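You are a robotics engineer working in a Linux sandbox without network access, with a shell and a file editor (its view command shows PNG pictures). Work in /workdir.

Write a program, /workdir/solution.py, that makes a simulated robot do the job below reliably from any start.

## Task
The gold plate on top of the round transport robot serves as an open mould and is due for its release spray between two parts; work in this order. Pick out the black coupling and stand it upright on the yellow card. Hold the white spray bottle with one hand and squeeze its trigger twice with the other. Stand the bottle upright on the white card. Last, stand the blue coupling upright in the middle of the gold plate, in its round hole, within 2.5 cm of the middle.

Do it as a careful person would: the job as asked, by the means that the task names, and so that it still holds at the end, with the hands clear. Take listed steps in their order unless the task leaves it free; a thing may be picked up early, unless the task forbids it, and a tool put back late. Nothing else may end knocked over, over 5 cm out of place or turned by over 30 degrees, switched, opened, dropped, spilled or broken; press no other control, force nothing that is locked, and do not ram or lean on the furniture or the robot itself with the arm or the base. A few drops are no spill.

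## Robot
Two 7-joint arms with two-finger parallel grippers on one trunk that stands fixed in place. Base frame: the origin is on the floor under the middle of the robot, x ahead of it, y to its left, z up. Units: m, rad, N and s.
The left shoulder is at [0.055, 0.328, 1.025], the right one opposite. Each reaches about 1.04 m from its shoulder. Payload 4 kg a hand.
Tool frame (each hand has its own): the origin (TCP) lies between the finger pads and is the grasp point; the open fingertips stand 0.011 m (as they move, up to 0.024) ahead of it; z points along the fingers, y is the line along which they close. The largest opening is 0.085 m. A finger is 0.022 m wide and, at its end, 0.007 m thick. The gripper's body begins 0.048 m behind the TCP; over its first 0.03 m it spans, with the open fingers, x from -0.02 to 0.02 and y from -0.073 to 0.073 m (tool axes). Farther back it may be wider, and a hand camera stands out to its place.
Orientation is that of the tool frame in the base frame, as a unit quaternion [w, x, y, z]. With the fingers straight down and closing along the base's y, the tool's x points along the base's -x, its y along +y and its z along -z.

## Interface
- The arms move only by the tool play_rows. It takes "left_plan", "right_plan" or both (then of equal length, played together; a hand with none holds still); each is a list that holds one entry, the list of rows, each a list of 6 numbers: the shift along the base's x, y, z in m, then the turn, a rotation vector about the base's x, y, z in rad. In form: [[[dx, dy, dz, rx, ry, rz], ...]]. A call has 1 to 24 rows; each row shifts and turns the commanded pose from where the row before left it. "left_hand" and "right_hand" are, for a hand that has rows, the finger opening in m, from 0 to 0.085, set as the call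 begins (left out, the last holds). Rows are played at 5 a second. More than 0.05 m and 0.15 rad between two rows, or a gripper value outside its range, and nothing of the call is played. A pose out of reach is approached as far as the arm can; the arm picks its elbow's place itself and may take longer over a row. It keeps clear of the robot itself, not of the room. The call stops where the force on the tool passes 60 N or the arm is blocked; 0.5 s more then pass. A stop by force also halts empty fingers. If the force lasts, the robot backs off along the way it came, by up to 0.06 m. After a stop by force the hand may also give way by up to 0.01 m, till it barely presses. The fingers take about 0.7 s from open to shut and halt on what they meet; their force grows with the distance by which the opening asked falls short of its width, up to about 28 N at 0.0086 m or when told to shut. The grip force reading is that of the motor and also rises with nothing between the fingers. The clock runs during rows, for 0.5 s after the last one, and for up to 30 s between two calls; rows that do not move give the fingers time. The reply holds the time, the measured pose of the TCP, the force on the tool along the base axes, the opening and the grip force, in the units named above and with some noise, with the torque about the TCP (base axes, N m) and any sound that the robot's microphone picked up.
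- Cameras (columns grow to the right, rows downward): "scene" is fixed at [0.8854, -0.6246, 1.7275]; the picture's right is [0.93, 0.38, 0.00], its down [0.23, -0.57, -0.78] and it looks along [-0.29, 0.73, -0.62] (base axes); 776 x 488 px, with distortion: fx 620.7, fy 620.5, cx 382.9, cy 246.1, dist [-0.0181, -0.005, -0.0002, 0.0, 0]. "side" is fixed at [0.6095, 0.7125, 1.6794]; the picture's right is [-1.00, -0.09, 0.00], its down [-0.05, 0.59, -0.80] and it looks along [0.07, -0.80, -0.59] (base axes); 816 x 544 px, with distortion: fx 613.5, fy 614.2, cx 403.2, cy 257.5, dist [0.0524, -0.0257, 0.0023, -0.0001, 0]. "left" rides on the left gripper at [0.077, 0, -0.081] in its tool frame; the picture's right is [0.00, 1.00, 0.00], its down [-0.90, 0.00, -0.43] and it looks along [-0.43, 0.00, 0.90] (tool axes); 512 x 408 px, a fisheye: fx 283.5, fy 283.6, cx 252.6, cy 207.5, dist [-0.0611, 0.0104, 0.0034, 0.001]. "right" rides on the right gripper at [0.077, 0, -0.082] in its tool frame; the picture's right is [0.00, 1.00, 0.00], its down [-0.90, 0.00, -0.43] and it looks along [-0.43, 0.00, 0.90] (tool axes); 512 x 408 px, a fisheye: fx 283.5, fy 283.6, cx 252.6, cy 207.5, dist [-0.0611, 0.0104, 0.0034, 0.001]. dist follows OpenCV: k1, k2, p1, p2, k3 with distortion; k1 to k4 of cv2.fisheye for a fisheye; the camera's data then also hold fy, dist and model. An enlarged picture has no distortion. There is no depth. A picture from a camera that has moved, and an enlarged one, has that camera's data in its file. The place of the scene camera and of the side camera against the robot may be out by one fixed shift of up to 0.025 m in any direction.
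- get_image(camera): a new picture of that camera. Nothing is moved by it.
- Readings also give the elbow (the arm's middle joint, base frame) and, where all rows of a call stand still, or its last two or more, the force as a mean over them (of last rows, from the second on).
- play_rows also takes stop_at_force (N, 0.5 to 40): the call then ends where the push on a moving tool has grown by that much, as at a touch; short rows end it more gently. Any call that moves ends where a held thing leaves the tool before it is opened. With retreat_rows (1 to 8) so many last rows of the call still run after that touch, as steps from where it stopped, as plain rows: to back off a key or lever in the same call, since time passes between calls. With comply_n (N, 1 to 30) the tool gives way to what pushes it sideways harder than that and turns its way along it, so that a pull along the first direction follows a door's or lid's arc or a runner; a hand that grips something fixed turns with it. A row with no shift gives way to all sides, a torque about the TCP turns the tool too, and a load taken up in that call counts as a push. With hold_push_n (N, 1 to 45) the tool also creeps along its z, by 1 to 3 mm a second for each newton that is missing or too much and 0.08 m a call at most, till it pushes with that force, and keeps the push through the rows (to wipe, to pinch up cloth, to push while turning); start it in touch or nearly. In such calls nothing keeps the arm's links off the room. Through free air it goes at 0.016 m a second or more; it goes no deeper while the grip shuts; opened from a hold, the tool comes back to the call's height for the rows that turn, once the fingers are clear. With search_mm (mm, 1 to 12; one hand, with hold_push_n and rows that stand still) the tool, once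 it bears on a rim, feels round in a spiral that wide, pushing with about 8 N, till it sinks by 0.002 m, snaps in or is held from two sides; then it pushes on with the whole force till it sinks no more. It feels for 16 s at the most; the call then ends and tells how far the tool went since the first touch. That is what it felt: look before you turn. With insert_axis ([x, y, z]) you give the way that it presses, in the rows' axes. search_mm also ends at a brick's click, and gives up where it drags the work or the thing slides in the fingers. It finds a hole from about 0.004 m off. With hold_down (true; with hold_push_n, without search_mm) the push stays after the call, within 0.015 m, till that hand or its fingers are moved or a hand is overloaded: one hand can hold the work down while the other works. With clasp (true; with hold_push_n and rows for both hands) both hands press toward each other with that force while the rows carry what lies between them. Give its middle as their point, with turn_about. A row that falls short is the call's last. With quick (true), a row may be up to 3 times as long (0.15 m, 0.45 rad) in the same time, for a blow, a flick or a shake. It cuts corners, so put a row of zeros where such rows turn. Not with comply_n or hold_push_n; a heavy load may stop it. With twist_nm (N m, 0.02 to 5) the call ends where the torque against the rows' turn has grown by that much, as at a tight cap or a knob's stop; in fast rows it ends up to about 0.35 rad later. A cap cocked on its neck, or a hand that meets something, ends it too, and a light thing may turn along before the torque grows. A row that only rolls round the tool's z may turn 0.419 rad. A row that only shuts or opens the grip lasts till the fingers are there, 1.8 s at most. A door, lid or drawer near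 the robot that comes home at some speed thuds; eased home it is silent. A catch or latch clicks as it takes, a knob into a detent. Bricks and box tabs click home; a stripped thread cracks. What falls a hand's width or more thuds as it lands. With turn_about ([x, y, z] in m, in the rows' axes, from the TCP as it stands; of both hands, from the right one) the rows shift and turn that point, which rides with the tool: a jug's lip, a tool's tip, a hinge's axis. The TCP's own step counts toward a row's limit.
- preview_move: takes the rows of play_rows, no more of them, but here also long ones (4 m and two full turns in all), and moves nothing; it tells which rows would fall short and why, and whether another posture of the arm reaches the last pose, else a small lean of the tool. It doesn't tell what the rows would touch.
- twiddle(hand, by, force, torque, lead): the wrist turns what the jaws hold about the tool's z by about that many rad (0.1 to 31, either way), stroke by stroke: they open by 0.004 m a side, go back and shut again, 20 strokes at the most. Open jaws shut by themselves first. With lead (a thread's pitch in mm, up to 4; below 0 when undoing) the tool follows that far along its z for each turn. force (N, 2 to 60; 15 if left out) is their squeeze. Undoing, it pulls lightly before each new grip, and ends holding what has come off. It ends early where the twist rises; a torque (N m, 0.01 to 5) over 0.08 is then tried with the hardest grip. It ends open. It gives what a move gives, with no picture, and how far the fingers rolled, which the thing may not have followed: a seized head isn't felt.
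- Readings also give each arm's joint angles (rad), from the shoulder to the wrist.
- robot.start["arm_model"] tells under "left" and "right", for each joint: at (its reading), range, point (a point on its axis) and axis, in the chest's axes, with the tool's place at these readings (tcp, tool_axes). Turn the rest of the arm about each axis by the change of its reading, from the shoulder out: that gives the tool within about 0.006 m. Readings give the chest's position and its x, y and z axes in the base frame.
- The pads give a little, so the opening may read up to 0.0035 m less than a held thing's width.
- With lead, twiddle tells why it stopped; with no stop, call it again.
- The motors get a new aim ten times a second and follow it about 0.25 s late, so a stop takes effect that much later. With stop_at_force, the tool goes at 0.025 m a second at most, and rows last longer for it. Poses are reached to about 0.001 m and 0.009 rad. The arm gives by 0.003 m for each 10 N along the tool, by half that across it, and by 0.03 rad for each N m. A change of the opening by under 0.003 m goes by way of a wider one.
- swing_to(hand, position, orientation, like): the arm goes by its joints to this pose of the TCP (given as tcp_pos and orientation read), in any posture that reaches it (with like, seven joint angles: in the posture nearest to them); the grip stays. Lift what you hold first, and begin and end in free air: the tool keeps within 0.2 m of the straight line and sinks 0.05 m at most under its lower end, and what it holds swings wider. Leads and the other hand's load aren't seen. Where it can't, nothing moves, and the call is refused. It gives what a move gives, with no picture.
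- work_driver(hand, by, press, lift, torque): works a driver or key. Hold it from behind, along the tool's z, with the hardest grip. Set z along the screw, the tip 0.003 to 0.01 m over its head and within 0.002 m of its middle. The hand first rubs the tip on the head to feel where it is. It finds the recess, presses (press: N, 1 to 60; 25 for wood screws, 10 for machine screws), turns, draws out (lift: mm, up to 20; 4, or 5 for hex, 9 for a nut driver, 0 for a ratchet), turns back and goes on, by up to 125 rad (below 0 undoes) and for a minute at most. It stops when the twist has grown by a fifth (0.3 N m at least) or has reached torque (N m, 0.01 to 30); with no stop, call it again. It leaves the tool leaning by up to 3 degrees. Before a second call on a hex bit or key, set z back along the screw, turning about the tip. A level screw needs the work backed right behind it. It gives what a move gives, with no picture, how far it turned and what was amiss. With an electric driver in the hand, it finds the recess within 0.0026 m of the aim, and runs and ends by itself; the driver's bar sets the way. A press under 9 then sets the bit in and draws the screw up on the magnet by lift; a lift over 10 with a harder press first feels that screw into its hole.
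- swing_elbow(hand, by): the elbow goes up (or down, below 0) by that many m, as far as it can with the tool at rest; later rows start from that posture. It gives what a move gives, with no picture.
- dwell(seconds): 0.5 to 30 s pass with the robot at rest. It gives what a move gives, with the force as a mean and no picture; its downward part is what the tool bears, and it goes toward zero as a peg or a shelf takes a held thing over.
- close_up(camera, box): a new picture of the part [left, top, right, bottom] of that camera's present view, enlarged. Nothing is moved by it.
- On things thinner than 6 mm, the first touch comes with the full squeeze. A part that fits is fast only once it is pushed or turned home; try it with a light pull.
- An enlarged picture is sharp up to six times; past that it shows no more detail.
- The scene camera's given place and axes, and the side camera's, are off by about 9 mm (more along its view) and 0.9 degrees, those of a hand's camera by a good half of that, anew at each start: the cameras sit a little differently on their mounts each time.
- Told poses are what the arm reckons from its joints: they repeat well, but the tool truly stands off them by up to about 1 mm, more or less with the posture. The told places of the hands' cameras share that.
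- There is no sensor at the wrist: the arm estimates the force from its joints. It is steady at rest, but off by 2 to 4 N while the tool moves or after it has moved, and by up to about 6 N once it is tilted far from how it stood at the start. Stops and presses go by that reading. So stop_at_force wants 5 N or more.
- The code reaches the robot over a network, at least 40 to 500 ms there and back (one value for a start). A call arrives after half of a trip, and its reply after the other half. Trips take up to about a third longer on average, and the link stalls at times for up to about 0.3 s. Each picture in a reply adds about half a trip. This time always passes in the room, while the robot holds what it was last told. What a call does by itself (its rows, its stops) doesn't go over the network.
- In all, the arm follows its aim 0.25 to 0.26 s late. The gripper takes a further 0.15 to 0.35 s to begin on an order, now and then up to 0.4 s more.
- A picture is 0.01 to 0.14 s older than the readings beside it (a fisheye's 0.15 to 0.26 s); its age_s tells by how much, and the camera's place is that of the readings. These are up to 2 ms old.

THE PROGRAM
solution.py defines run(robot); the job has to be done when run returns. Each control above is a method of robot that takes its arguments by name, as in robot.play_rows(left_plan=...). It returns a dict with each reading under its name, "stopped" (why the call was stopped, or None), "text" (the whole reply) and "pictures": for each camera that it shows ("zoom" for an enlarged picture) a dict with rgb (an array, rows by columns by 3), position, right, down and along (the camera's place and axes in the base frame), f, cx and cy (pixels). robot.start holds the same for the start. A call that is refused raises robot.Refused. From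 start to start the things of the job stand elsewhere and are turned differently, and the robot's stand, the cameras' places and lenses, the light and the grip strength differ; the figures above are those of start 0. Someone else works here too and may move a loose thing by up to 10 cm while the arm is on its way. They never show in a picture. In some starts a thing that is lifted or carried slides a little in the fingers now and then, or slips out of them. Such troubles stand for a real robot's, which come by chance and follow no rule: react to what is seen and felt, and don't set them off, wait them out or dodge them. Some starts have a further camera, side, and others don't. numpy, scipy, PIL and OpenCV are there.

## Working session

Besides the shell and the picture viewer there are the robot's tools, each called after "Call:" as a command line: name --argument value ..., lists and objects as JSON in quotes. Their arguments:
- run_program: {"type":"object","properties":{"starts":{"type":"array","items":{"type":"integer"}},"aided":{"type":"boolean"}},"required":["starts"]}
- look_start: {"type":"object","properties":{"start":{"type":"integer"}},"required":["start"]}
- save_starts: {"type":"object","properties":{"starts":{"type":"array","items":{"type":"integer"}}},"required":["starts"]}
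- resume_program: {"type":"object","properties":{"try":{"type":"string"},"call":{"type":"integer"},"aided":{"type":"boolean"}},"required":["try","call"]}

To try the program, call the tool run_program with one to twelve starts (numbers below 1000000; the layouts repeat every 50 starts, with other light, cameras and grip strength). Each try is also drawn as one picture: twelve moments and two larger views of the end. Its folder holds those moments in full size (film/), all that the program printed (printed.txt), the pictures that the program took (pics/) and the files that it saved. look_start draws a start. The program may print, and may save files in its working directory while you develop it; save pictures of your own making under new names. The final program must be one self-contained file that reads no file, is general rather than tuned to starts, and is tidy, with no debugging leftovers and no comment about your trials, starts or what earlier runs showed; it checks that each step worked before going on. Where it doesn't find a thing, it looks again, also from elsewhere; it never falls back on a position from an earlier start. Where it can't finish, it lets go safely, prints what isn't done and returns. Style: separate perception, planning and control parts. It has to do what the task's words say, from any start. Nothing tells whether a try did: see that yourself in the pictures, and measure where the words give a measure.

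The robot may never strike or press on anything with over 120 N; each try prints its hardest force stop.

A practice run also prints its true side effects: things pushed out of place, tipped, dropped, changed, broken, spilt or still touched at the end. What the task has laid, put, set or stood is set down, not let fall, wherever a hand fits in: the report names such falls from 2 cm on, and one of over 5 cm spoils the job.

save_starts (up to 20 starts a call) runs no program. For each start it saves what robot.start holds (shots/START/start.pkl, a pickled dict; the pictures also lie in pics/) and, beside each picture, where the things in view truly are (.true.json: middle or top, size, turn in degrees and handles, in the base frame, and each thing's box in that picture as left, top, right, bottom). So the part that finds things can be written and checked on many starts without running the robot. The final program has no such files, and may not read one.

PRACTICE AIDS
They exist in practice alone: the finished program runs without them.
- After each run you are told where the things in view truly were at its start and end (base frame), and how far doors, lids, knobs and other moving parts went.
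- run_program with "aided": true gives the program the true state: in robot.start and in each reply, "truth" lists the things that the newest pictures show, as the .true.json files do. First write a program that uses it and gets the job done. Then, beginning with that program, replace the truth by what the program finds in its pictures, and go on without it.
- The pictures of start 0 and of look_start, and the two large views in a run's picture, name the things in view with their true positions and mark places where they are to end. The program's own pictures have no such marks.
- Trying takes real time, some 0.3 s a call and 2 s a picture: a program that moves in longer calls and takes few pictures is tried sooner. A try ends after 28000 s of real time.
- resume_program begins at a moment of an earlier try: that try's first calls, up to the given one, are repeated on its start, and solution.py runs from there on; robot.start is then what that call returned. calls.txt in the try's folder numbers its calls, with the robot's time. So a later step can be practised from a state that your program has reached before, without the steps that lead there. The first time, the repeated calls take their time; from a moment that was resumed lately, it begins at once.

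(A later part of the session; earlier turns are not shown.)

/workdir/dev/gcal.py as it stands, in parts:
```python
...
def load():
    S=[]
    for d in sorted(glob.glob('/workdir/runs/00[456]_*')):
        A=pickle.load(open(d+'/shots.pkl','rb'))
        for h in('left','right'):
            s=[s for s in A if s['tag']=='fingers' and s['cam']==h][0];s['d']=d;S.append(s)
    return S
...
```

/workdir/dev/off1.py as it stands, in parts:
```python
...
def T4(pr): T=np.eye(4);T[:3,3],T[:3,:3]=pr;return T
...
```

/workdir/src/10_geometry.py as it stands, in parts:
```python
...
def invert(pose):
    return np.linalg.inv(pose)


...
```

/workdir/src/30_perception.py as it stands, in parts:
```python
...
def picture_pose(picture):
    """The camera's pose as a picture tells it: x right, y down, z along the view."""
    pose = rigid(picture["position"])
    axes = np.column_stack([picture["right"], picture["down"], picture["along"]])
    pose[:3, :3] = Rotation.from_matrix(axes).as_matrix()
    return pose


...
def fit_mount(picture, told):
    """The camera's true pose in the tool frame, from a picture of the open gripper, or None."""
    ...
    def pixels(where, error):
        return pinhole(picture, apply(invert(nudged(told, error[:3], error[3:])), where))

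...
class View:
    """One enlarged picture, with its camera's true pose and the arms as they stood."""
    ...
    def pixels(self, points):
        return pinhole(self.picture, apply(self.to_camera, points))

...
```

```bash
cd /workdir && ls -la . src dev runs && cat src/10_geometry.py src/20_models.py
```

```text
.:
total 40
drwxr-xr-x  8 agent agent 4096 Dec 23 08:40 .
drwxr-xr-x 22 root  root  4096 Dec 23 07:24 ..
drwxr-xr-x  2 agent agent 4096 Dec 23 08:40 dev
drwxr-xr-x  2 agent agent 4096 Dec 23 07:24 pics
drwxr-xr-x 19 agent agent 4096 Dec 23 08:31 runs
drwxr-xr-x 42 agent agent 4096 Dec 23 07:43 shots
-rw-r--r--  1 agent agent 4267 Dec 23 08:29 solution.py
drwxr-xr-x  2 agent agent 4096 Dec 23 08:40 src
drwxr-xr-x  3 agent agent 4096 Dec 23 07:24 start0

dev:
total 13252
drwxr-xr-x 2 agent agent    4096 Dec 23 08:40 .
drwxr-xr-x 8 agent agent    4096 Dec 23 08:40 ..
-rw-r--r-- 1 agent agent 3874980 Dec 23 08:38 a.png
-rw-r--r-- 1 agent agent 2806054 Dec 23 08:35 b.png
-rw-r--r-- 1 agent agent    2557 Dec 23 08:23 ba.py
-rw-r--r-- 1 agent agent    2364 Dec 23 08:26 ba2.py
-rw-r--r-- 1 agent agent    3928 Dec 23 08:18 base0.py
-rw-r--r-- 1 agent agent    2082 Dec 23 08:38 col.py
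-rw-r--r-- 1 agent agent    3693 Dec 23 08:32 gcal.py
-rw-r--r-- 1 agent agent    2203 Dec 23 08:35 gcal2.py
-rw-r--r-- 1 agent agent     805 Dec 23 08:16 kin0.py
-rw-r--r-- 1 agent agent 3355342 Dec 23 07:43 m0.png
-rw-r--r-- 1 agent agent 3456002 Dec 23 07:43 m1.png
-rw-r--r-- 1 agent agent     772 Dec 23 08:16 mont.py
-rw-r--r-- 1 agent agent    2450 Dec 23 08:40 off1.py
-rw-r--r-- 1 agent agent    1689 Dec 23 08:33 offs.pkl
-rw-r--r-- 1 agent agent    3348 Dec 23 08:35 offs2.pkl
-rw-r--r-- 1 agent agent    2328 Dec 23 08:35 rect.py
-rw-r--r-- 1 agent agent     810 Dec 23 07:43 summ.py

runs:
total 76
drwxr-xr-x 19 agent agent 4096 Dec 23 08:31 .
drwxr-xr-x  8 agent agent 4096 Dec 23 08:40 ..
drwxr-xr-x  4 agent agent 4096 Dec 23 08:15 003_start8
drwxr-xr-x  4 agent agent 4096 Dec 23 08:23 004_start8
drwxr-xr-x  4 agent agent 4096 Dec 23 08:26 005_start22
drwxr-xr-x  4 agent agent 4096 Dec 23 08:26 005_start38
drwxr-xr-x  4 agent agent 4096 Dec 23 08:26 005_start8
drwxr-xr-x  4 agent agent 4096 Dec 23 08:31 006_start0
drwxr-xr-x  4 agent agent 4096 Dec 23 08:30 006_start1
drwxr-xr-x  4 agent agent 4096 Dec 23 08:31 006_start10
drwxr-xr-x  4 agent agent 4096 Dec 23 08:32 006_start11
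drwxr-xr-x  4 agent agent 4096 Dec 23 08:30 006_start13
drwxr-xr-x  4 agent agent 4096 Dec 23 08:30 006_start2
drwxr-xr-x  4 agent agent 4096 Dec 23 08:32 006_start3
drwxr-xr-x  4 agent agent 4096 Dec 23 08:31 006_start4
drwxr-xr-x  4 agent agent 4096 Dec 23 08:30 006_start5
drwxr-xr-x  4 agent agent 4096 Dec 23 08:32 006_start6
drwxr-xr-x  4 agent agent 4096 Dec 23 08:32 006_start7
drwxr-xr-x  4 agent agent 4096 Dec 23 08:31 006_start9

src:
total 40
drwxr-xr-x 2 agent agent  4096 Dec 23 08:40 .
drwxr-xr-x 8 agent agent  4096 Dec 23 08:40 ..
-rw-r--r-- 1 agent agent  3399 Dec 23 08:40 10_geometry.py
-rw-r--r-- 1 agent agent  9974 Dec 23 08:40 20_models.py
-rw-r--r-- 1 agent agent 12333 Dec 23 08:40 30_perception.py
"""Change the part in an open mould, with release spray in between.

The black coupling goes from the gold plate to the yellow card. One hand then aims the spray
bottle at the plate while the other squeezes its trigger twice, the bottle goes to the white
card, and the blue coupling goes into the plate's hole.

Parts: geometry, models, perception, planning, control, job.
Poses are 4 x 4 matrices in the base frame; lengths are in m unless marked as mm.
"""
from collections import namedtuple
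from itertools import product

import cv2
import numpy as np
from scipy.ndimage import map_coordinates
from scipy.optimize import least_squares, minimize
from scipy.spatial import ConvexHull
from scipy.spatial.transform import Rotation

DEG = np.pi / 180
SIDES = ("left", "right")


class Setback(Exception):
    """A step did not go as planned; the scene has to be looked at afresh."""


# ======================================================================================
# Geometry
# ======================================================================================

def rigid(position=(0, 0, 0), turn=(0, 0, 0)):
    """The pose with this position and this rotation vector."""
    pose = np.eye(4)
    pose[:3, :3] = cv2.Rodrigues(np.array(turn, float))[0]
    pose[:3, 3] = position
    return pose


def invert(pose):
    return np.linalg.inv(pose)


def apply(pose, points):
    return np.asarray(points) @ pose[:3, :3].T + pose[:3, 3]


def turn_between(first, second):
    """The rotation vector, in base axes, that takes the first pose's axes to the second's."""
    return Rotation.from_matrix(second[:3, :3] @ first[:3, :3].T).as_rotvec()


def separation(first, second):
    """The distance and the angle between two poses."""
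    return (np.linalg.norm(second[:3, 3] - first[:3, 3]),
            np.linalg.norm(turn_between(first, second)))


def nudged(pose, shift=(0, 0, 0), turn=(0, 0, 0)):
    """The pose shifted, and turned about its own origin, in base axes."""
    result = rigid(turn=turn) @ pose
    result[:3, 3] = pose[:3, 3] + shift
    return result


def raised(pose, height):
    return nudged(pose, (0, 0, height))


def backed(tool, distance):
    return tool @ rigid((0, 0, -distance))


def line(first, second, step, swing):
    """Poses on the straight way from the first to the second, the first left out."""
    shift, turn = second[:3, 3] - first[:3, 3], turn_between(first, second)
    count = int(np.ceil(max(np.linalg.norm(shift) / step, np.linalg.norm(turn) / swing, 1e-6)))
    return [nudged(first, shift * k / count, turn * k / count) for k in range(1, count + 1)]


def tool_pose(point, heading, dip):
    """A tool at the point that closes level, its camera on top, pointing down by the dip."""
    level = np.array([[0, 0, 1, 0], [0, -1, 0, 0], [1, 0, 0, 0], [0, 0, 0, 1.0]])
    return rigid(point, (0, 0, heading)) @ rigid(turn=(0, dip, 0)) @ level


def bearing(vector):
    return np.arctan2(vector[1], vector[0])


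def wrap(angle):
    return (angle + np.pi) % (2 * np.pi) - np.pi


def lean(pose):
    """The angle between a pose's z axis and the vertical."""
    return np.arccos(np.clip(pose[2, 2], -1, 1))


def disc_grid(centre, radius, step):
    ticks = np.arange(-int(radius / step), int(radius / step) + 1) * step
    grid = np.array(list(product(ticks, ticks)))
    return grid[np.linalg.norm(grid, axis=1) <= radius] + centre[:2]


# ======================================================================================
# Models: the shapes of the things, of the transport robot's top and of the gripper
# ======================================================================================

TOP_Z = 1.04
TOP_RADIUS = 0.333
CARD_THICKNESS = 0.0015
HOLE_FLOOR = 0.008
NOZZLE = np.array([0.059, 0, 0.2595])

BLACK, BLUE = "black coupling", "blue coupling"
YELLOW, WHITE = "yellow card", "white card"
PLATE, BOTTLE = "gold plate", "spray bottle"
STANDING = "standing"

COLOURS = ("any", "orange", "label", "plastic", "yellow", "white", "gold", "steel", "blue", "black")

Decal = namedtuple("Decal", "colour points normal")


def oval(a, z, b=None, at=(0, 0), power=2.0, count=16):
    """Points round a level oval with the half axes a and b."""
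    angles = np.arange(count) * 2 * np.pi / count
    unit = np.c_[np.cos(angles), np.sin(angles)]
    unit = np.sign(unit) * np.abs(unit) ** (2 / power)
    return np.c_[unit * (a, b or a) + at, np.full(count, z)]


def lathe(*levels, at=(0, 0), count=16):
    """A round body from (radius, height) pairs."""
    return np.vstack([oval(radius, z, at=at, count=count) for radius, z in levels])


def block(xs, ys, zs, turn=0.0):
    return apply(rigid(turn=(0, 0, turn)), list(product(xs, ys, zs)))


def slab(outline, half_width):
    """A flat body from its outline in x and z."""
    return np.array([(x, y, z) for x, z in outline for y in (-half_width, half_width)])


class Part:
    """A convex piece of a thing, given in mm, with what is printed on it."""

    def __init__(self, colour, points, decals=()):
        self.colour = COLOURS.index(colour)
        self.points = np.asarray(points) / 1000
        self.centre = self.points.mean(axis=0)
        self.radius = np.linalg.norm(self.points - self.centre, axis=1).max()
        self.planes = np.unique(ConvexHull(self.points).equations.round(5), axis=0)
        self.decals = [Decal(COLOURS.index(name), np.asarray(outline) / 1000, np.asarray(normal))
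                       for name, outline, normal in decals]

    def distance(self, points):
        """A lower bound of each point's distance from the part; below zero inside it."""
        return (points @ self.planes[:, :3].T + self.planes[:, 3]).max(axis=1)


class Shape:
    """A thing: its parts, the ways it can rest, and points (mm) that show its key colour."""

    def __init__(self, parts, key, probes, rests=None, period=2 * np.pi):
        self.parts = parts
        self.key = COLOURS.index(key)
        self.probes = np.asarray(probes) / 1000
        self.rests = {STANDING: np.eye(4), **(rests or {})}
        self.period = period
        self.points = np.vstack([part.points for part in parts])
        low, high = self.points.min(axis=0), self.points.max(axis=0)
        self.centre = (low + high) / 2
        self.radius = np.linalg.norm(self.points - self.centre, axis=1).max()


def coupling_shape(colour):
    """Origin under the threaded foot, z along the axis."""
    parts = [Part(colour, lathe((10, 0), (10, 9))),
             Part(colour, lathe((14.3, 9), (14.3, 18))),
             Part("any", lathe((12, 18), (12, 25))),
             Part(colour, lathe((14, 25), (15, 37), (15, 49), (12, 55)))]
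    probes = [(0, 0, z) for z in (5, 13, 30, 38, 46, 52)]
    return Shape(parts, colour, probes, {"lying": rigid((-0.0275, 0, 0.0145), (0, 90 * DEG, 0))},
                 period=0)


def card_shape(colour):
    probes = list(product((-52, -26, 0, 26, 52), (-28, 0, 28), (1,)))
    return Shape([Part(colour, block((-63.5, 63.5), (-38, 38), (0.5, 1.5)))], colour, probes,
                 period=np.pi)


def plate_shape():
    """Origin under the middle of the hole, x toward the connector block."""
    up = (0, 0, 1)
    parts = [Part("gold", lathe((66, 0), (66, 28), count=24),
                  [("steel", oval(36, 28), up), ("any", oval(28, 28), up)]),
             Part("gold", block((-86, -64), (-26, 26), (0, 28))),
             Part("gold", block((55, 103), (-34, 34), (0, 26))),
             Part("any", block((48, 88), (-29, 29), (26, 61))),
             Part("any", lathe((12, 10), (12, 61), at=(68, -43), count=8)),
             Part("steel", block((-15, 15), (-81, -63), (3, 29)))]
    parts += [Part("any", lathe((5.8, 28), (5.8, 54), (3.8, 61), at=pin, count=12))
              for pin in ((-8.5, 43), (-22, -44))]
    probes = [oval(52, 28, count=12)]
    for angle, inner in ((125 * DEG, 66), (-125 * DEG, 66), (np.pi, 86)):
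        outward = np.array([np.cos(angle), np.sin(angle)])
        parts.append(Part("gold", block((inner, inner + 33), (-15.5, 15.5), (0, 28), angle)))
        parts.append(Part("any", lathe((9, 28), (9, 36), at=outward * (inner + 20), count=8)))
        probes.append(block((inner + 4, inner + 28), (-11, 11), (26,), angle))
    return Shape(parts, "gold", np.vstack(probes))


def bottle_shape():
    """Origin under the neck, z up the axis, x the way the nozzle points."""
    def flank(x):
        return 29 * (1 - abs(x / 52) ** 3) ** (1 / 3)

    def label(colour, side, edges, low, high):
        return [(colour, [(x, side * flank(x), z) for x in (a, b) for z in (low, high)],
                 (flank(a) - flank(b), side * (b - a), 0)) for a, b in zip(edges, edges[1:])]

    edges = (-45, -34, -15, 15, 34, 45)
    labels = (label("label", 1, edges, 16, 88) + label("label", -1, edges, 16, 88)
              + label("plastic", -1, (-41.5, -34, -15, 15, 34, 41.5), 18, 77))
    levels = ((48, 26, 0, 3), (52, 29, 6, 3), (52, 29, 92, 3), (47, 27.5, 110, 2.8),
              (39, 25, 127, 2.5), (23, 19, 160, 2.2), (14.5, 14.3, 180, 2))
    body = np.vstack([oval(a, z, b, power=power) for a, b, z, power in levels])
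    parts = [Part("plastic", body, labels),
             Part("plastic", lathe((14, 180), (14, 207))),
             Part("orange", lathe((16.3, 207), (16.3, 227))),
             Part("orange", lathe((10.5, 227), (10.5, 238))),
             Part("plastic", slab([(-19, 238), (10, 239), (45, 250), (45, 267), (41, 270),
                                   (-24, 267)], 11)),
             Part("plastic", slab([(-19, 238), (-24, 267), (-34, 261), (-41, 230), (-36, 226)], 11)),
             Part("orange", block((45, 59), (-8, 8), (251, 268))),
             Part("orange", slab([(33, 245), (41, 247), (47, 220), (40, 220)], 7.5)),
             Part("orange", slab([(40, 220), (47, 220), (44, 200), (38.5, 200)], 7.5))]
    probes = [(52, 0, 259), (55, 0, 262), (39, 0, 236), (43, 0, 220), (42, 0, 205),
              (0, 0, 212), (8, 8, 212), (8, -8, 212), (-8, 8, 212), (-8, -8, 212)]
    rests = {"on its front": rigid((0, -0.1, 0.029), (-90 * DEG, 0, 0)),
             "on its back": rigid((0, 0.1, 0.029), (90 * DEG, 0, 0))}
    return Shape(parts, "orange", probes, rests)


SHAPES = {BOTTLE: bottle_shape(), PLATE: plate_shape(),
          BLUE: coupling_shape("blue"), BLACK: coupling_shape("black"),
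          YELLOW: card_shape("yellow"), WHITE: card_shape("white")}

WRIST_LENGTH = 0.31
UPPER_ARM, FOREARM = 0.421, 0.314
LINK_RADIUS = 0.048
LENS = np.array([0.077, 0, -0.0815])
LENS_AXES = np.array([[0, -0.9027, -0.4303], [1, 0, 0], [0, -0.4303, 0.9027]])


def hand_balls(gap):
    """Balls (x, y, z, radius) in the tool frame that fill the hand and wrist at this opening."""
    half = 500 * gap
    tip = np.sqrt(57 ** 2 - (half - 5) ** 2) - 32
    finger = [(x, half + 3.5, tip - back, 3.6)
              for x in (-7.5, -2.5, 2.5, 7.5) for back in np.linspace(3.5, 34, 6)]
    finger += [(x, half + out, tip - back, radius) for x in (-3, 3)
               for out, back, radius in ((6, 12, 5.5), (7, 20, 6), (9, 29, 7), (11, 37, 8))]
    joint, root = np.array([half + 8, tip - 44]), np.array([13, -80])
    finger += [(x, *(joint + share * (root - joint)), 7)
               for x in (-11, 0, 11) for share in (0, 0.2, 0.4, 0.6)]
    finger += [(x, half * share + out, (tip - 11) * share - back, 11) for x in (-4, 4)
               for share, out, back in ((1, 19, 42), (0.85, 27, 55), (0.6, 35, 68), (0.3, 38, 82))]
    finger = np.array(finger)
    body = [(x, y, -60, 12) for x in (-8, 8) for y in (-12, 0, 12)]
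    body += [(0, y, -82, 25) for y in (-16, 16)] + [(0, 0, -112, 42)]
    body += [(0, 0, -back, 1000 * LINK_RADIUS) for back in range(150, 320, 32)]
    body += [(x, y, z, 17) for y in (-8, 8) for x, z in ((80, -94), (66, -104), (50, -118))]
    body += [(56, y, -168, 22) for y in (-28, 0, 28)]
    return np.vstack([finger, finger * (1, -1, 1, 1), body]) / 1000


def placed_balls(pose, balls):
    return np.c_[apply(pose, balls[:, :3]), balls[:, 3]]


def link_balls(first, second):
    return np.c_[np.linspace(first, second, 9), np.full(9, LINK_RADIUS)]


def gripper_edges():
    """Edges of the open gripper in the tool frame: points, directions, and ways to the light side.

    They are the sides of the pads and the rims of the holes in the inner links.
    """
    rows = []
    for first, second, count, light in (((11, 44.05, -24.5), (11, 44.05, 7), 10, (0, 1, 0)),
                                        ((11, 49.02, -24.5), (11, 49.02, -1), 6, (0, -1, 0)),
                                        ((-11, 42.5, -24.5), (-11, 42.5, 6), 10, (-1, 0, 0)),
                                        ((-6, 42.5, 11), (6, 42.5, 11), 6, (0, 0, 1)),
                                        ((11, 45.5, -26.52), (11, 47.5, -26.52), 3, (0, 0, 1))):
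        along = np.subtract(second, first)
        rows += [(point, along / np.linalg.norm(along), light)
                 for point in np.linspace(first, second, count)]
    for hole, angle in product(((16.95, 30.63, -56.82), (16.95, 24.83, -63.62)), range(0, 360, 30)):
        out = np.array([0, np.cos(angle * DEG), np.sin(angle * DEG)])
        rows.append((hole + 1.21 * out, (0, -out[2], out[1]), out))
    rows = np.array(rows, float)
    points, along, light = np.concatenate([rows, rows * (1, -1, 1)]).transpose(1, 0, 2)
    return points / 1000, along, light
```

```bash
cd /workdir && cat src/30_perception.py dev/off1.py dev/base0.py
```

```text
# ======================================================================================
# Perception: models are matched to the colours in enlarged pictures of the hand cameras
# ======================================================================================

Match = namedtuple("Match", "pose score agreement seen")


def picture_pose(picture):
    """The camera's pose as a picture tells it: x right, y down, z along the view."""
    pose = rigid(picture["position"])
    axes = np.column_stack([picture["right"], picture["down"], picture["along"]])
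    pose[:3, :3] = Rotation.from_matrix(axes).as_matrix()
    return pose


def pinhole(picture, points):
    """The pixels of points that are given in the camera's frame."""
    depth = np.maximum(points[..., 2:], 0.01)
    return points[..., :2] / depth * picture["f"] + (picture["cx"], picture["cy"])


def sample(image, pixels):
    return map_coordinates(image, [pixels[..., 1], pixels[..., 0]], order=1, mode="nearest")


def log_grey(picture, blur):
    return cv2.GaussianBlur(np.log(picture["rgb"].mean(axis=2) + 12), (0, 0), blur)


def fit_mount(picture, told):
    """The camera's true pose in the tool frame, from a picture of the open gripper, or None."""
    points, along, light = gripper_edges()

    def pixels(where, error):
        return pinhole(picture, apply(invert(nudged(told, error[:3], error[3:])), where))

    grey, error = log_grey(picture, 1.5), np.zeros(6)
    for span, count in ((0.021, 29), (0.0015, 7)):
        shifts = error[:3] + np.array(list(product(np.linspace(-span, span, count), repeat=3)))
        lighter, darker = (sample(grey, pixels(points + side * light - shifts[:, None], np.zeros(6)))
                           for side in (0.0012, -0.0012))
        error[:3] = shifts[np.tanh((lighter - darker) / 0.4).mean(axis=1).argmax()]

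    grey = np.exp(log_grey(picture, 0.8))
    for span in (4, 3, 2):
        at = pixels(points, error)
        normal = (pixels(points + 1e-4 * along, error) - at) @ np.array([[0, 1], [-1, 0]])
        normal /= np.linalg.norm(normal, axis=1, keepdims=True)
        normal *= np.sign(((pixels(points + 1e-4 * light, error) - at) * normal).sum(1))[:, None]
        steps = np.arange(-span, span + 0.01, 0.2)
        rise = np.stack([sample(grey, at + (step + 0.6) * normal)
                         - sample(grey, at + (step - 0.6) * normal) for step in steps], axis=1)
        edge = steps[rise.argmax(axis=1)]
        sharp = (rise.max(axis=1) > 0.05 * sample(grey, at)) & (np.abs(edge) < span - 0.1)
        found = at + edge[:, None] * normal

        def misfit(trial):
            off = ((pixels(points, trial) - found) * normal).sum(axis=1) * sharp
            return np.r_[off / 0.4, trial[:3] / 0.005, trial[3:] / 0.006]

        result = least_squares(misfit, error, loss="soft_l1", x_scale=0.01)
        error = result.x
    if (sharp & (np.abs(result.fun[:-6]) < 2)).mean() < 0.6:
        return None
    return nudged(told, error[:3], error[3:])


def colour_maps(rgb, grey):
    """For each of COLOURS, how well each pixel suits it, from -1 to 1; grey is the top's colour."""
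    def above(value, limit, width):
        return np.clip((value - limit) / width, -1, 1)

    def all_of(*maps):
        return np.minimum.reduce(maps)

    red, green, blue = cv2.split(cv2.GaussianBlur((rgb / grey).astype(np.float32), (0, 0), 0.7))
    value = np.maximum.reduce([red, green, blue]) + 0.02
    redness, yellowness = (red - green) / value, (green - blue) / value
    warmth = redness + yellowness
    orange = all_of(above(redness, 0.28, 0.1), above(yellowness, 0.06, 0.08), above(value, 0.25, 0.1))
    yellow = all_of(above(yellowness, 0.38, 0.1), above(-redness, -0.3, 0.1), above(value, 0.85, 0.2))
    gold = all_of(above(yellowness, 0.14, 0.06), above(-redness, -0.3, 0.08), -yellow)
    white = all_of(above((red + green + blue) / 3, 1.15, 0.1), above(-np.abs(warmth), -0.22, 0.08))
    maps = {"any": 0 * value, "orange": orange, "label": 0.25 * orange + 0.05,
            "plastic": -0.3 * np.maximum(orange, 0) + 0.02 * white,
            "yellow": yellow, "white": white, "gold": gold, "steel": -gold,
            "blue": above(-warmth, 0.22, 0.1),
            "black": all_of(above(-value, -0.58, 0.12), above(-np.abs(warmth), -0.24, 0.08))}
    return np.stack([maps[name] for name in COLOURS])


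class View:
    """One enlarged picture, with its camera's true pose and the arms as they stood."""

    def __init__(self, picture, pose, arms):
        self.picture, self.pose, self.arms = picture, pose, arms
        self.to_camera = invert(pose)
        self.size = np.array(picture["rgb"].shape[1::-1])
        self.colours = self.maps = self.open = None

    def pixels(self, points):
        return pinhole(self.picture, apply(self.to_camera, points))

    def inside(self, pixels):
        return ((pixels >= 0) & (pixels <= self.size - 1)).all(axis=-1)

    def distance(self, points):
        return np.linalg.norm(points - self.pose[:3, 3], axis=-1)

    def balance(self, top_centre, earlier):
        """Judge colours against the bare top; its colour is returned, for later pictures."""
        rgb, data = self.picture["rgb"], self.picture
        rows, columns = np.mgrid[0:self.size[1]:4, 0:self.size[0]:4].reshape(2, -1)
        rays = np.c_[columns - data["cx"], rows - data["cy"], np.full(rows.size, data["f"])]
        rays = rays @ self.pose[:3, :3].T
        ground = self.pose[:3, 3] + rays * (TOP_Z - self.pose[2, 3]) / np.minimum(rays[:, 2:], -1)
        on_top = np.linalg.norm(ground[:, :2] - top_centre, axis=1) < TOP_RADIUS - 0.01
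        shades = rgb[rows[on_top], columns[on_top]].astype(float)
        grey = np.median(shades, axis=0) if earlier is None else earlier
        ratios = shades / grey
        level = ratios.mean(axis=1)
        bare = (np.ptp(ratios, axis=1) < 0.1 * level) & (level > 0.65) & (level < 1.45)
        if bare.sum() > 400:
            typical = np.percentile(level[bare], 40)
            grey = np.median(shades[bare & (np.abs(level - typical) < 0.12)], axis=0)
        self.colours = colour_maps(rgb, grey)
        return grey

    def disregard(self, outlines, nearer_than):
        """Leave out of matching what these convex bodies, or arms this near the camera, cover."""
        hidden = np.zeros(self.size[::-1], np.uint8)
        for points in outlines:
            if apply(self.to_camera, points)[:, 2].min() > 0.02:
                cv2.fillConvexPoly(hidden, cv2.convexHull(self.pixels(points).astype(np.int32)), 1)
        hidden = cv2.dilate(hidden, np.ones((5, 5), np.uint8))
        local = apply(self.to_camera, self.arms[:, :3])
        for centre, radius, pixel in zip(local, self.arms[:, 3], pinhole(self.picture, local)):
            if centre[2] > 1.6 * radius + 0.015 and np.linalg.norm(centre) < nearer_than:
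                size = self.picture["f"] * (radius + 0.002) * np.linalg.norm(centre) / centre[2] ** 2
                cv2.circle(hidden, (int(pixel[0]), int(pixel[1])), int(size), 1, -1)
        self.open = 1 - hidden
        self.maps = self.colours * self.open

    def paint(self, shape, pose):
        """The thing's colour numbers as this view would show them, and where in the picture."""
        to_camera = self.to_camera @ pose
        eye = invert(to_camera)[:3, 3]
        pixels = pinhole(self.picture, apply(to_camera, shape.points))
        low = np.clip(pixels.min(axis=0), 0, self.size - 1).astype(int)
        high = np.clip(pixels.max(axis=0) + 2, low + 1, self.size).astype(int)
        canvas = np.zeros((high - low)[::-1], np.uint8)
        for part in sorted(shape.parts, key=lambda part: -part.distance(eye[None])[0]):
            facing = [decal for decal in part.decals if (eye - decal.points[0]) @ decal.normal > 0]
            for piece in [part] + facing:
                outline = (pinhole(self.picture, apply(to_camera, piece.points)) - low) * 16
                cv2.fillConvexPoly(canvas, cv2.convexHull(outline.astype(np.int32)), piece.colour,
                                   shift=4)
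        return canvas, np.s_[low[1]:high[1], low[0]:high[0]]

    def evidence(self, shape, pose):
        """For the thing at this pose: the whole support, that of its key colour, and the area
        of that colour in open view. All are areas at the thing, weighted by nearness."""
        canvas, window = self.paint(shape, pose)
        suits = np.take_along_axis(self.maps[(slice(None), *window)], canvas[None], axis=0)[0]
        key = canvas == shape.key
        distance = self.distance(apply(pose, shape.centre))
        weight = (distance / self.picture["f"]) ** 2 * min(0.3 / distance, 1.5)
        return weight * np.array([suits.sum(), suits[key].sum(), self.open[window][key].sum()])


def judge(shape, pose, views):
    score, key, area = sum(view.evidence(shape, pose) for view in views)
    return Match(pose, score, key / max(area, 1e-9), area)


def refine(shape, views, place, steps, rounds=2):
    """The best match near place(0); place turns parameters, of the sizes in steps, into a pose."""
    steps, best = np.array(steps), np.zeros(len(steps))
    for scale in 0.4 ** np.arange(rounds):
        simplex = best + scale * np.vstack([np.zeros(len(steps)), np.eye(len(steps))])
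        best = minimize(lambda x: -judge(shape, place(x * steps), views).score, best,
                        method="Nelder-Mead", options={"initial_simplex": simplex, "xatol": 0.08 * scale,
                                                       "fatol": np.inf, "maxfev": 35 * len(steps)}).x
    return judge(shape, place(best * steps), views)


def is_round(shape, pose):
    """Whether turning the thing about the vertical changes nothing."""
    return shape.period == 0 and abs(pose[2, 2]) > 0.99


def refine_resting(shape, views, pose, rounds=2):
    """The best match for a thing that may only slide and turn on what it rests on."""
    if is_round(shape, pose):
        return refine(shape, views, lambda x: nudged(pose, (*x, 0)), (0.005, 0.005), rounds)
    pivot = rigid(apply(pose, shape.centre))
    return refine(shape, views, lambda x: pivot @ rigid((x[0], x[1], 0), (0, 0, x[2]))
                  @ invert(pivot) @ pose, (0.007, 0.007, 0.15), rounds)


def search(shape, views, rest, places):
    """The best match for a thing that rests in this way at any of these places, turned any way."""
    count = 1 if is_round(shape, rest) else round((shape.period or 2 * np.pi) / (15 * DEG))
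    turns = [rigid(turn=(0, 0, 15 * DEG * k)) @ rest for k in range(count)]
    support = np.zeros((count, len(places)))
    for view in views:
        blur = 0.003 * view.picture["f"] / view.distance(places.mean(axis=0))
        suits = cv2.GaussianBlur(view.maps[shape.key], (0, 0), blur)
        for k, turn in enumerate(turns):
            pixels = view.pixels(places[:, None] + apply(turn, shape.probes))
            support[k] += (sample(suits, pixels) * view.inside(pixels)).mean(axis=1)
    matches = []
    for _ in range(40):
        k, index = np.unravel_index(support.argmax(), support.shape)
        matches.append(judge(shape, nudged(turns[k], places[index]), views))
        near = np.linalg.norm(places - places[index], axis=1) < 0.2 * shape.radius
        support[np.ix_(np.arange(k - 1, k + 2) % count, near)] = -np.inf
    matches.sort(key=lambda match: -match.score)
    matches = [refine_resting(shape, views, match.pose, rounds=1) for match in matches[:4]]
    return max(matches, key=lambda match: match.score)


def find_top(views):
    """The middle of the round top, from the step from its grey to its black rim, or None."""
    rim = oval(1, 0, count=72)
    greys = [log_grey(view.picture, 1.0) for view in views]
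    centre = np.array([0.7, 0.0])
    for radius, step in ((0.35, 0.007), (0.008, 0.002)):
        places = disc_grid(centre, radius, step)
        places = np.c_[places, np.full(len(places), TOP_Z)][:, None]
        contrast = 0
        for view, grey in zip(views, greys):
            inner, outer = (sample(grey, view.pixels(places + rim * (TOP_RADIUS + side)))
                            for side in (-0.007, 0.005))
            contrast = contrast + np.tanh((inner - outer) / 0.3).mean(axis=1) / len(views)
        centre = places[contrast.argmax(), 0, :2]
    return centre if contrast.max() > 0.45 else None


import pickle,glob,json,time,sys
src=''.join(open(f).read() for f in sorted(glob.glob('/workdir/src/[123]0_*.py')));exec(src)
np.set_printoptions(precision=1,suppress=True,linewidth=200)
def T4(pr): T=np.eye(4);T[:3,3],T[:3,:3]=pr;return T
def truth_pose(t):
    y=t['yaw']*DEG;p=rigid([*t['centre'][:2],t['foot_top_z'][0]],(0,0,y))
    if t['name']=='spray bottle': return p@rigid((.003,0,0),(0,0,np.pi))
    if t['name']=='large tool plate': return p@rigid((.0096,0,0))
    return p
def truths(T):
    g=lambda n,i=0:truth_pose([t for t in T if t['name']==n][i])
    return {BOTTLE:g('spray bottle'),PLATE:g('large tool plate'),BLUE:g(BLUE),BLACK:g(BLACK),YELLOW:g('index card'),WHITE:g('index card',1)}
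if __name__=='__main__':
  for d in sorted(glob.glob('/workdir/runs/006_*')):
    A=pickle.load(open(d+'/shots.pkl','rb'));k=d.split('start')[1];TR=truths(json.load(open(f'/workdir/shots/{k}/pics/000_scene.true.json'))['things'])
    views=[];t0=time.time()
    for h in SIDES:
        s=[s for s in A if s['tag']=='fingers' and s['cam']==h][0];tool=T4(s['pose'][h]);told=invert(tool)@picture_pose(s['pic']);told[:3,:3]=Rotation.from_matrix(LENS_AXES).as_matrix()
        m=fit_mount(s['pic'],told)
        s=[s for s in A if s['tag']=='table' and s['cam']==h][0]
        views.append(View(s['pic'],picture_pose(s['pic'])@invert(told)@m,np.vstack([placed_balls(T4(s['pose'][g]),hand_balls(.085)) for g in SIDES])))
    t1=time.time();c=find_top(views);out=f'{k:>2} cal{t1-t0:.1f}s top{c.round(3).tolist()} {time.time()-t1:.1f}s '
    if k=='0':
        for v in views:
            g=log_grey(v.picture,.5);print([(round(r,3),round(float(np.median(sample(g,v.pixels(np.r_[c,TOP_Z]+oval(r,0,count=72))))),1)) for r in np.arange(.31,.36,.004)])
    for v in views: v.balance(c,None)
    found={}
    for n,sh in SHAPES.items():
        t1=time.time()
        for v in views: v.disregard([apply(found[o],p.points) for o in found for p in SHAPES[o].parts if not(n==BLACK and o==PLATE and p.colour) and not (n==BLUE and o==PLATE)],9)
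        g=disc_grid(c,TOP_RADIUS-.01,.01);m=search(sh,views,np.eye(4),np.c_[g,np.full(len(g),TR[n][2,3])]);found[n]=m.pose
        e=(m.pose[:2,3]-TR[n][:2,3])*1e3;a=wrap(bearing(m.pose[:3,0])-bearing(TR[n][:3,0]));a=0 if not sh.period else (a+sh.period/2)%sh.period-sh.period/2
        out+=f'|{n[:4]} {e[0]:+.0f},{e[1]:+.0f},{a/DEG:+.0f} a{m.agreement:.2f} s{m.score*1e4:.0f} {time.time()-t1:.1f}s'
    print(out)
import pickle, numpy as np, cv2
from scipy.spatial.transform import Rotation as Rot
np.set_printoptions(precision=4,suppress=True,linewidth=200)
def unit(v): v=np.asarray(v,float); return v/np.linalg.norm(v)
def rotv(v): return Rot.from_rotvec(v).as_matrix()
def logr(R): return Rot.from_matrix(R).as_rotvec()
def tool_axes(az,dip,roll=0.):
    z=np.array([np.cos(az)*np.cos(dip),np.sin(az)*np.cos(dip),-np.sin(dip)])
    y=np.array([np.sin(az),-np.cos(az),0.])
    return np.column_stack([np.cross(y,z),y,z])@rotv([0,0,roll])
class Kin:
    def __init__(s,m,chest):
        s.at=np.array(m['at']);s.P=np.array(m['point'])+chest;s.A=np.array([unit(a) for a in m['axis']])
        s.tcp=np.array(m['tcp'])+chest;s.R=np.array(m['tool_axes']).T;s.lo,s.hi=np.array(m['range']).T
    def fk(s,q):
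        Q=Rot.from_rotvec(s.A*(q-s.at)[:,None]).as_matrix();R=np.eye(3);t=np.zeros(3);P=np.zeros((7,3));A=np.zeros((7,3))
        for i in range(7):
            P[i]=R@s.P[i]+t;A[i]=R@s.A[i];t=t+R@(s.P[i]-Q[i]@s.P[i]);R=R@Q[i]
        return R@s.tcp+t,R@s.R,P,A
    def ik(s,p,R,q=None):
        rest=np.array([0,.3,0,1.4,0,.3,0.]); q=rest.copy() if q is None else np.array(q,float)
        for it in range(80):
            x,Q,P,A=s.fk(q);e=np.r_[p-x,.3*logr(R@Q.T)]
            J=np.vstack([np.cross(A,x-P).T,.3*A.T]);Ji=J.T@np.linalg.inv(J@J.T+1e-3*np.eye(6))
            d=Ji@e
            if it<50: d+=.2*(np.eye(7)-np.linalg.pinv(J)@J)@((rest-q)*[.5,0,1,0,.2,0,.2])
            elif np.linalg.norm(e)<3e-4: break
            q=np.clip(q+d*min(1,.4/np.abs(d).max()),s.lo+.05,s.hi-.05)
        return q,np.linalg.norm(e)
class Bot:
    def __init__(s,robot):
        s.r=robot;s.last=robot.start;s.kin={h:Kin(robot.start['arm_model'][h],np.array(robot.start['chest position'])) for h in('left','right')} if 'arm_model' in robot.start else None
        s.shots=[];s.truth={}
        s.upd(robot.start)
    def upd(s,r):
        if 'left_tcp_pos' in r: s.last=r
        for t in r.get('truth',[]): s.truth[t['name']]=t
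        return r
    def pose(s,h):
        w,x,y,z=s.last[h+'_orientation'];return np.array(s.last[h+'_tcp_pos']),Rot.from_quat([x,y,z,w]).as_matrix()
    def rep(s,h,tag=''):
        l=s.last;print(tag,h,'t',l['time'],'stop',l['stopped'],l[h+'_tcp_pos'],'F',l[h+'_force'],'T',l[h+'_ft_torque'],'gap',l[h+'_finger_gap'],l[h+'_gripper_force'],'q',l[h+'_joint angles'])
    def swing(s,h,p,R):
        q,e=s.kin[h].ik(np.array(p),R);x,y,z,w=Rot.from_matrix(R).as_quat()
        s.upd(s.r.swing_to(hand=h,position=list(map(float,p)),orientation=[w,x,y,z],like=q.tolist()));print('like',q,e);s.rep(h,'swing')
    def move(s,h,p,R=None,gap=None,step=.03,turn=.1,**kw):
        p0,R0=s.pose(h);R=R0 if R is None else R;d=np.array(p)-p0;w=logr(R@R0.T)
        n=int(max(1,np.ceil(np.linalg.norm(d)/step),np.ceil(np.linalg.norm(w)/turn)))
        rows=[(np.r_[d,w]/n).tolist()]*n
        if gap is not None: kw[h+'_hand']=gap
        for i in range(0,n,24):
            s.upd(s.r.play_rows(**{h+'_plan':[rows[i:i+24]]},**kw))
            if s.last['stopped']: break
        p1,R1=s.pose(h);s.rep(h,'move err %.4f %.3f'%(np.linalg.norm(p1-p),np.linalg.norm(logr(R@R1.T))))
    def grip(s,h,gap,n=1):
        s.upd(s.r.play_rows(**{h+'_plan':[[[0.]*6]*n],h+'_hand':gap}));s.rep(h,'grip')
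    def shot(s,cam,tag,box=None):
        r=s.upd(s.r.get_image(camera=cam) if box is None else s.r.close_up(camera=cam,box=box))
        p=list(r['pictures'].values())[0]
        s.shots.append(dict(tag=tag,cam=cam,pic=p,pose={h:s.pose(h) for h in('left','right')},gap={h:s.last[h+'_finger_gap'] for h in('left','right')},truth=r.get('truth'),box=box));return p
    def save(s): pickle.dump(s.shots,open('shots.pkl','wb'))
def look_pose(cam,target,roll=0):
    d=np.array(target)-cam;az=np.arctan2(d[1],d[0]);dip=np.arctan2(-d[2],np.hypot(d[0],d[1]))
    R=tool_axes(az,dip-np.radians(15),roll);return np.array(cam)-R@[.077,0,-.081],R
```

```bash
cd /workdir && cat > dev/top.py <<'E'
exec(open('/workdir/dev/off1.py').read().split("if __name__")[0])
ims=[]
for d in sorted(glob.glob('/workdir/runs/006_*'))[:4]:
    A=pickle.load(open(d+'/shots.pkl','rb'));k=d.split('start')[1]
    for h in SIDES:
        s=[s for s in A if s['tag']=='fingers' and s['cam']==h][0];tool=T4(s['pose'][h]);told=invert(tool)@picture_pose(s['pic']);told[:3,:3]=Rotation.from_matrix(LENS_AXES).as_matrix()
        m=fit_mount(s['pic'],told)
        s=[s for s in A if s['tag']=='table' and s['cam']==h][0]
        v=View(s['pic'],picture_pose(s['pic'])@invert(told)@m,None)
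        X,Y=np.meshgrid(np.linspace(1.2,.2,500),np.linspace(.55,-.45,500),indexing='ij')
        px=v.pixels(np.stack([X,Y,X*0+1.04],-1)).astype(np.float32)
        ims.append(cv2.remap(s['pic']['rgb'],px[...,0],px[...,1],cv2.INTER_LINEAR))
im=np.vstack([np.hstack(ims[:4]),np.hstack(ims[4:8])])
cv2.imwrite('/workdir/dev/a.png',im[...,::-1])
E
python dev/top.py; python -c "
import json
T=json.load(open('/workdir/shots/0/pics/000_scene.true.json'))
for t in T['things']: print(t)
print(T.keys())"
```

```text
{'name': 'black coupling', 'centre': [0.764, 0.097, 1.075], 'size': [0.03, 0.031, 0.055], 'yaw': 0.0, 'tilt': 0, 'foot_top_z': [1.048, 1.103], 'box': [460, 273, 483, 307]}
{'name': 'index card', 'centre': [0.48, 0.15, 1.041], 'size': [0.127, 0.076, 0.002], 'yaw': -48.0, 'tilt': 0, 'foot_top_z': [1.04, 1.042], 'box': [289, 222, 351, 273]}
{'name': 'spray bottle', 'centre': [0.955, -0.002, 1.175], 'size': [0.111, 0.058, 0.27], 'yaw': 68.0, 'tilt': 0, 'foot_top_z': [1.04, 1.31], 'box': [558, 221, 656, 415]}
{'name': 'spray bottle trigger', 'centre': [0.941, -0.036, 1.265], 'handles': [[0.939, -0.043, 1.26]], 'moves': 'turns', 'axis': [0.93, -0.37, 0.0], 'pivot': [0.943, -0.032, 1.288], 'now': -0.0, 'shut_open': [0.0, 20.0], 'box': [600, 267, 624, 299]}
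{'name': 'index card', 'centre': [0.57, -0.173, 1.041], 'size': [0.127, 0.076, 0.002], 'yaw': 174.0, 'tilt': 0, 'foot_top_z': [1.04, 1.042], 'box': [219, 364, 330, 441]}
{'name': 'blue coupling', 'centre': [0.567, 0.028, 1.067], 'size': [0.03, 0.031, 0.055], 'yaw': -88.0, 'tilt': 0, 'foot_top_z': [1.04, 1.095], 'box': [324, 273, 345, 309]}
{'name': 'large tool plate', 'centre': [0.755, 0.1, 1.07], 'size': [0.227, 0.18, 0.061], 'yaw': -20.0, 'tilt': 0, 'foot_top_z': [1.04, 1.101], 'box': [403, 254, 541, 353]}
{'name': 'load booking button', 'centre': [0.437, 0.326, 0.835], 'handles': [[0.434, 0.329, 0.835]], 'moves': 'slides', 'axis': [0.66, -0.75, 0.0], 'now': -0.0, 'shut_open': [0.0, 0.004]}
{'name': 'transport robot power switch', 'centre': [0.488, 0.377, 0.835], 'handles': [[0.484, 0.382, 0.835]], 'moves': 'turns', 'axis': [0.66, -0.75, 0.0], 'pivot': [0.496, 0.368, 0.835], 'now': 90.0, 'shut_open': [0.0, 90.0]}
dict_keys(['time_s', 'things'])
```

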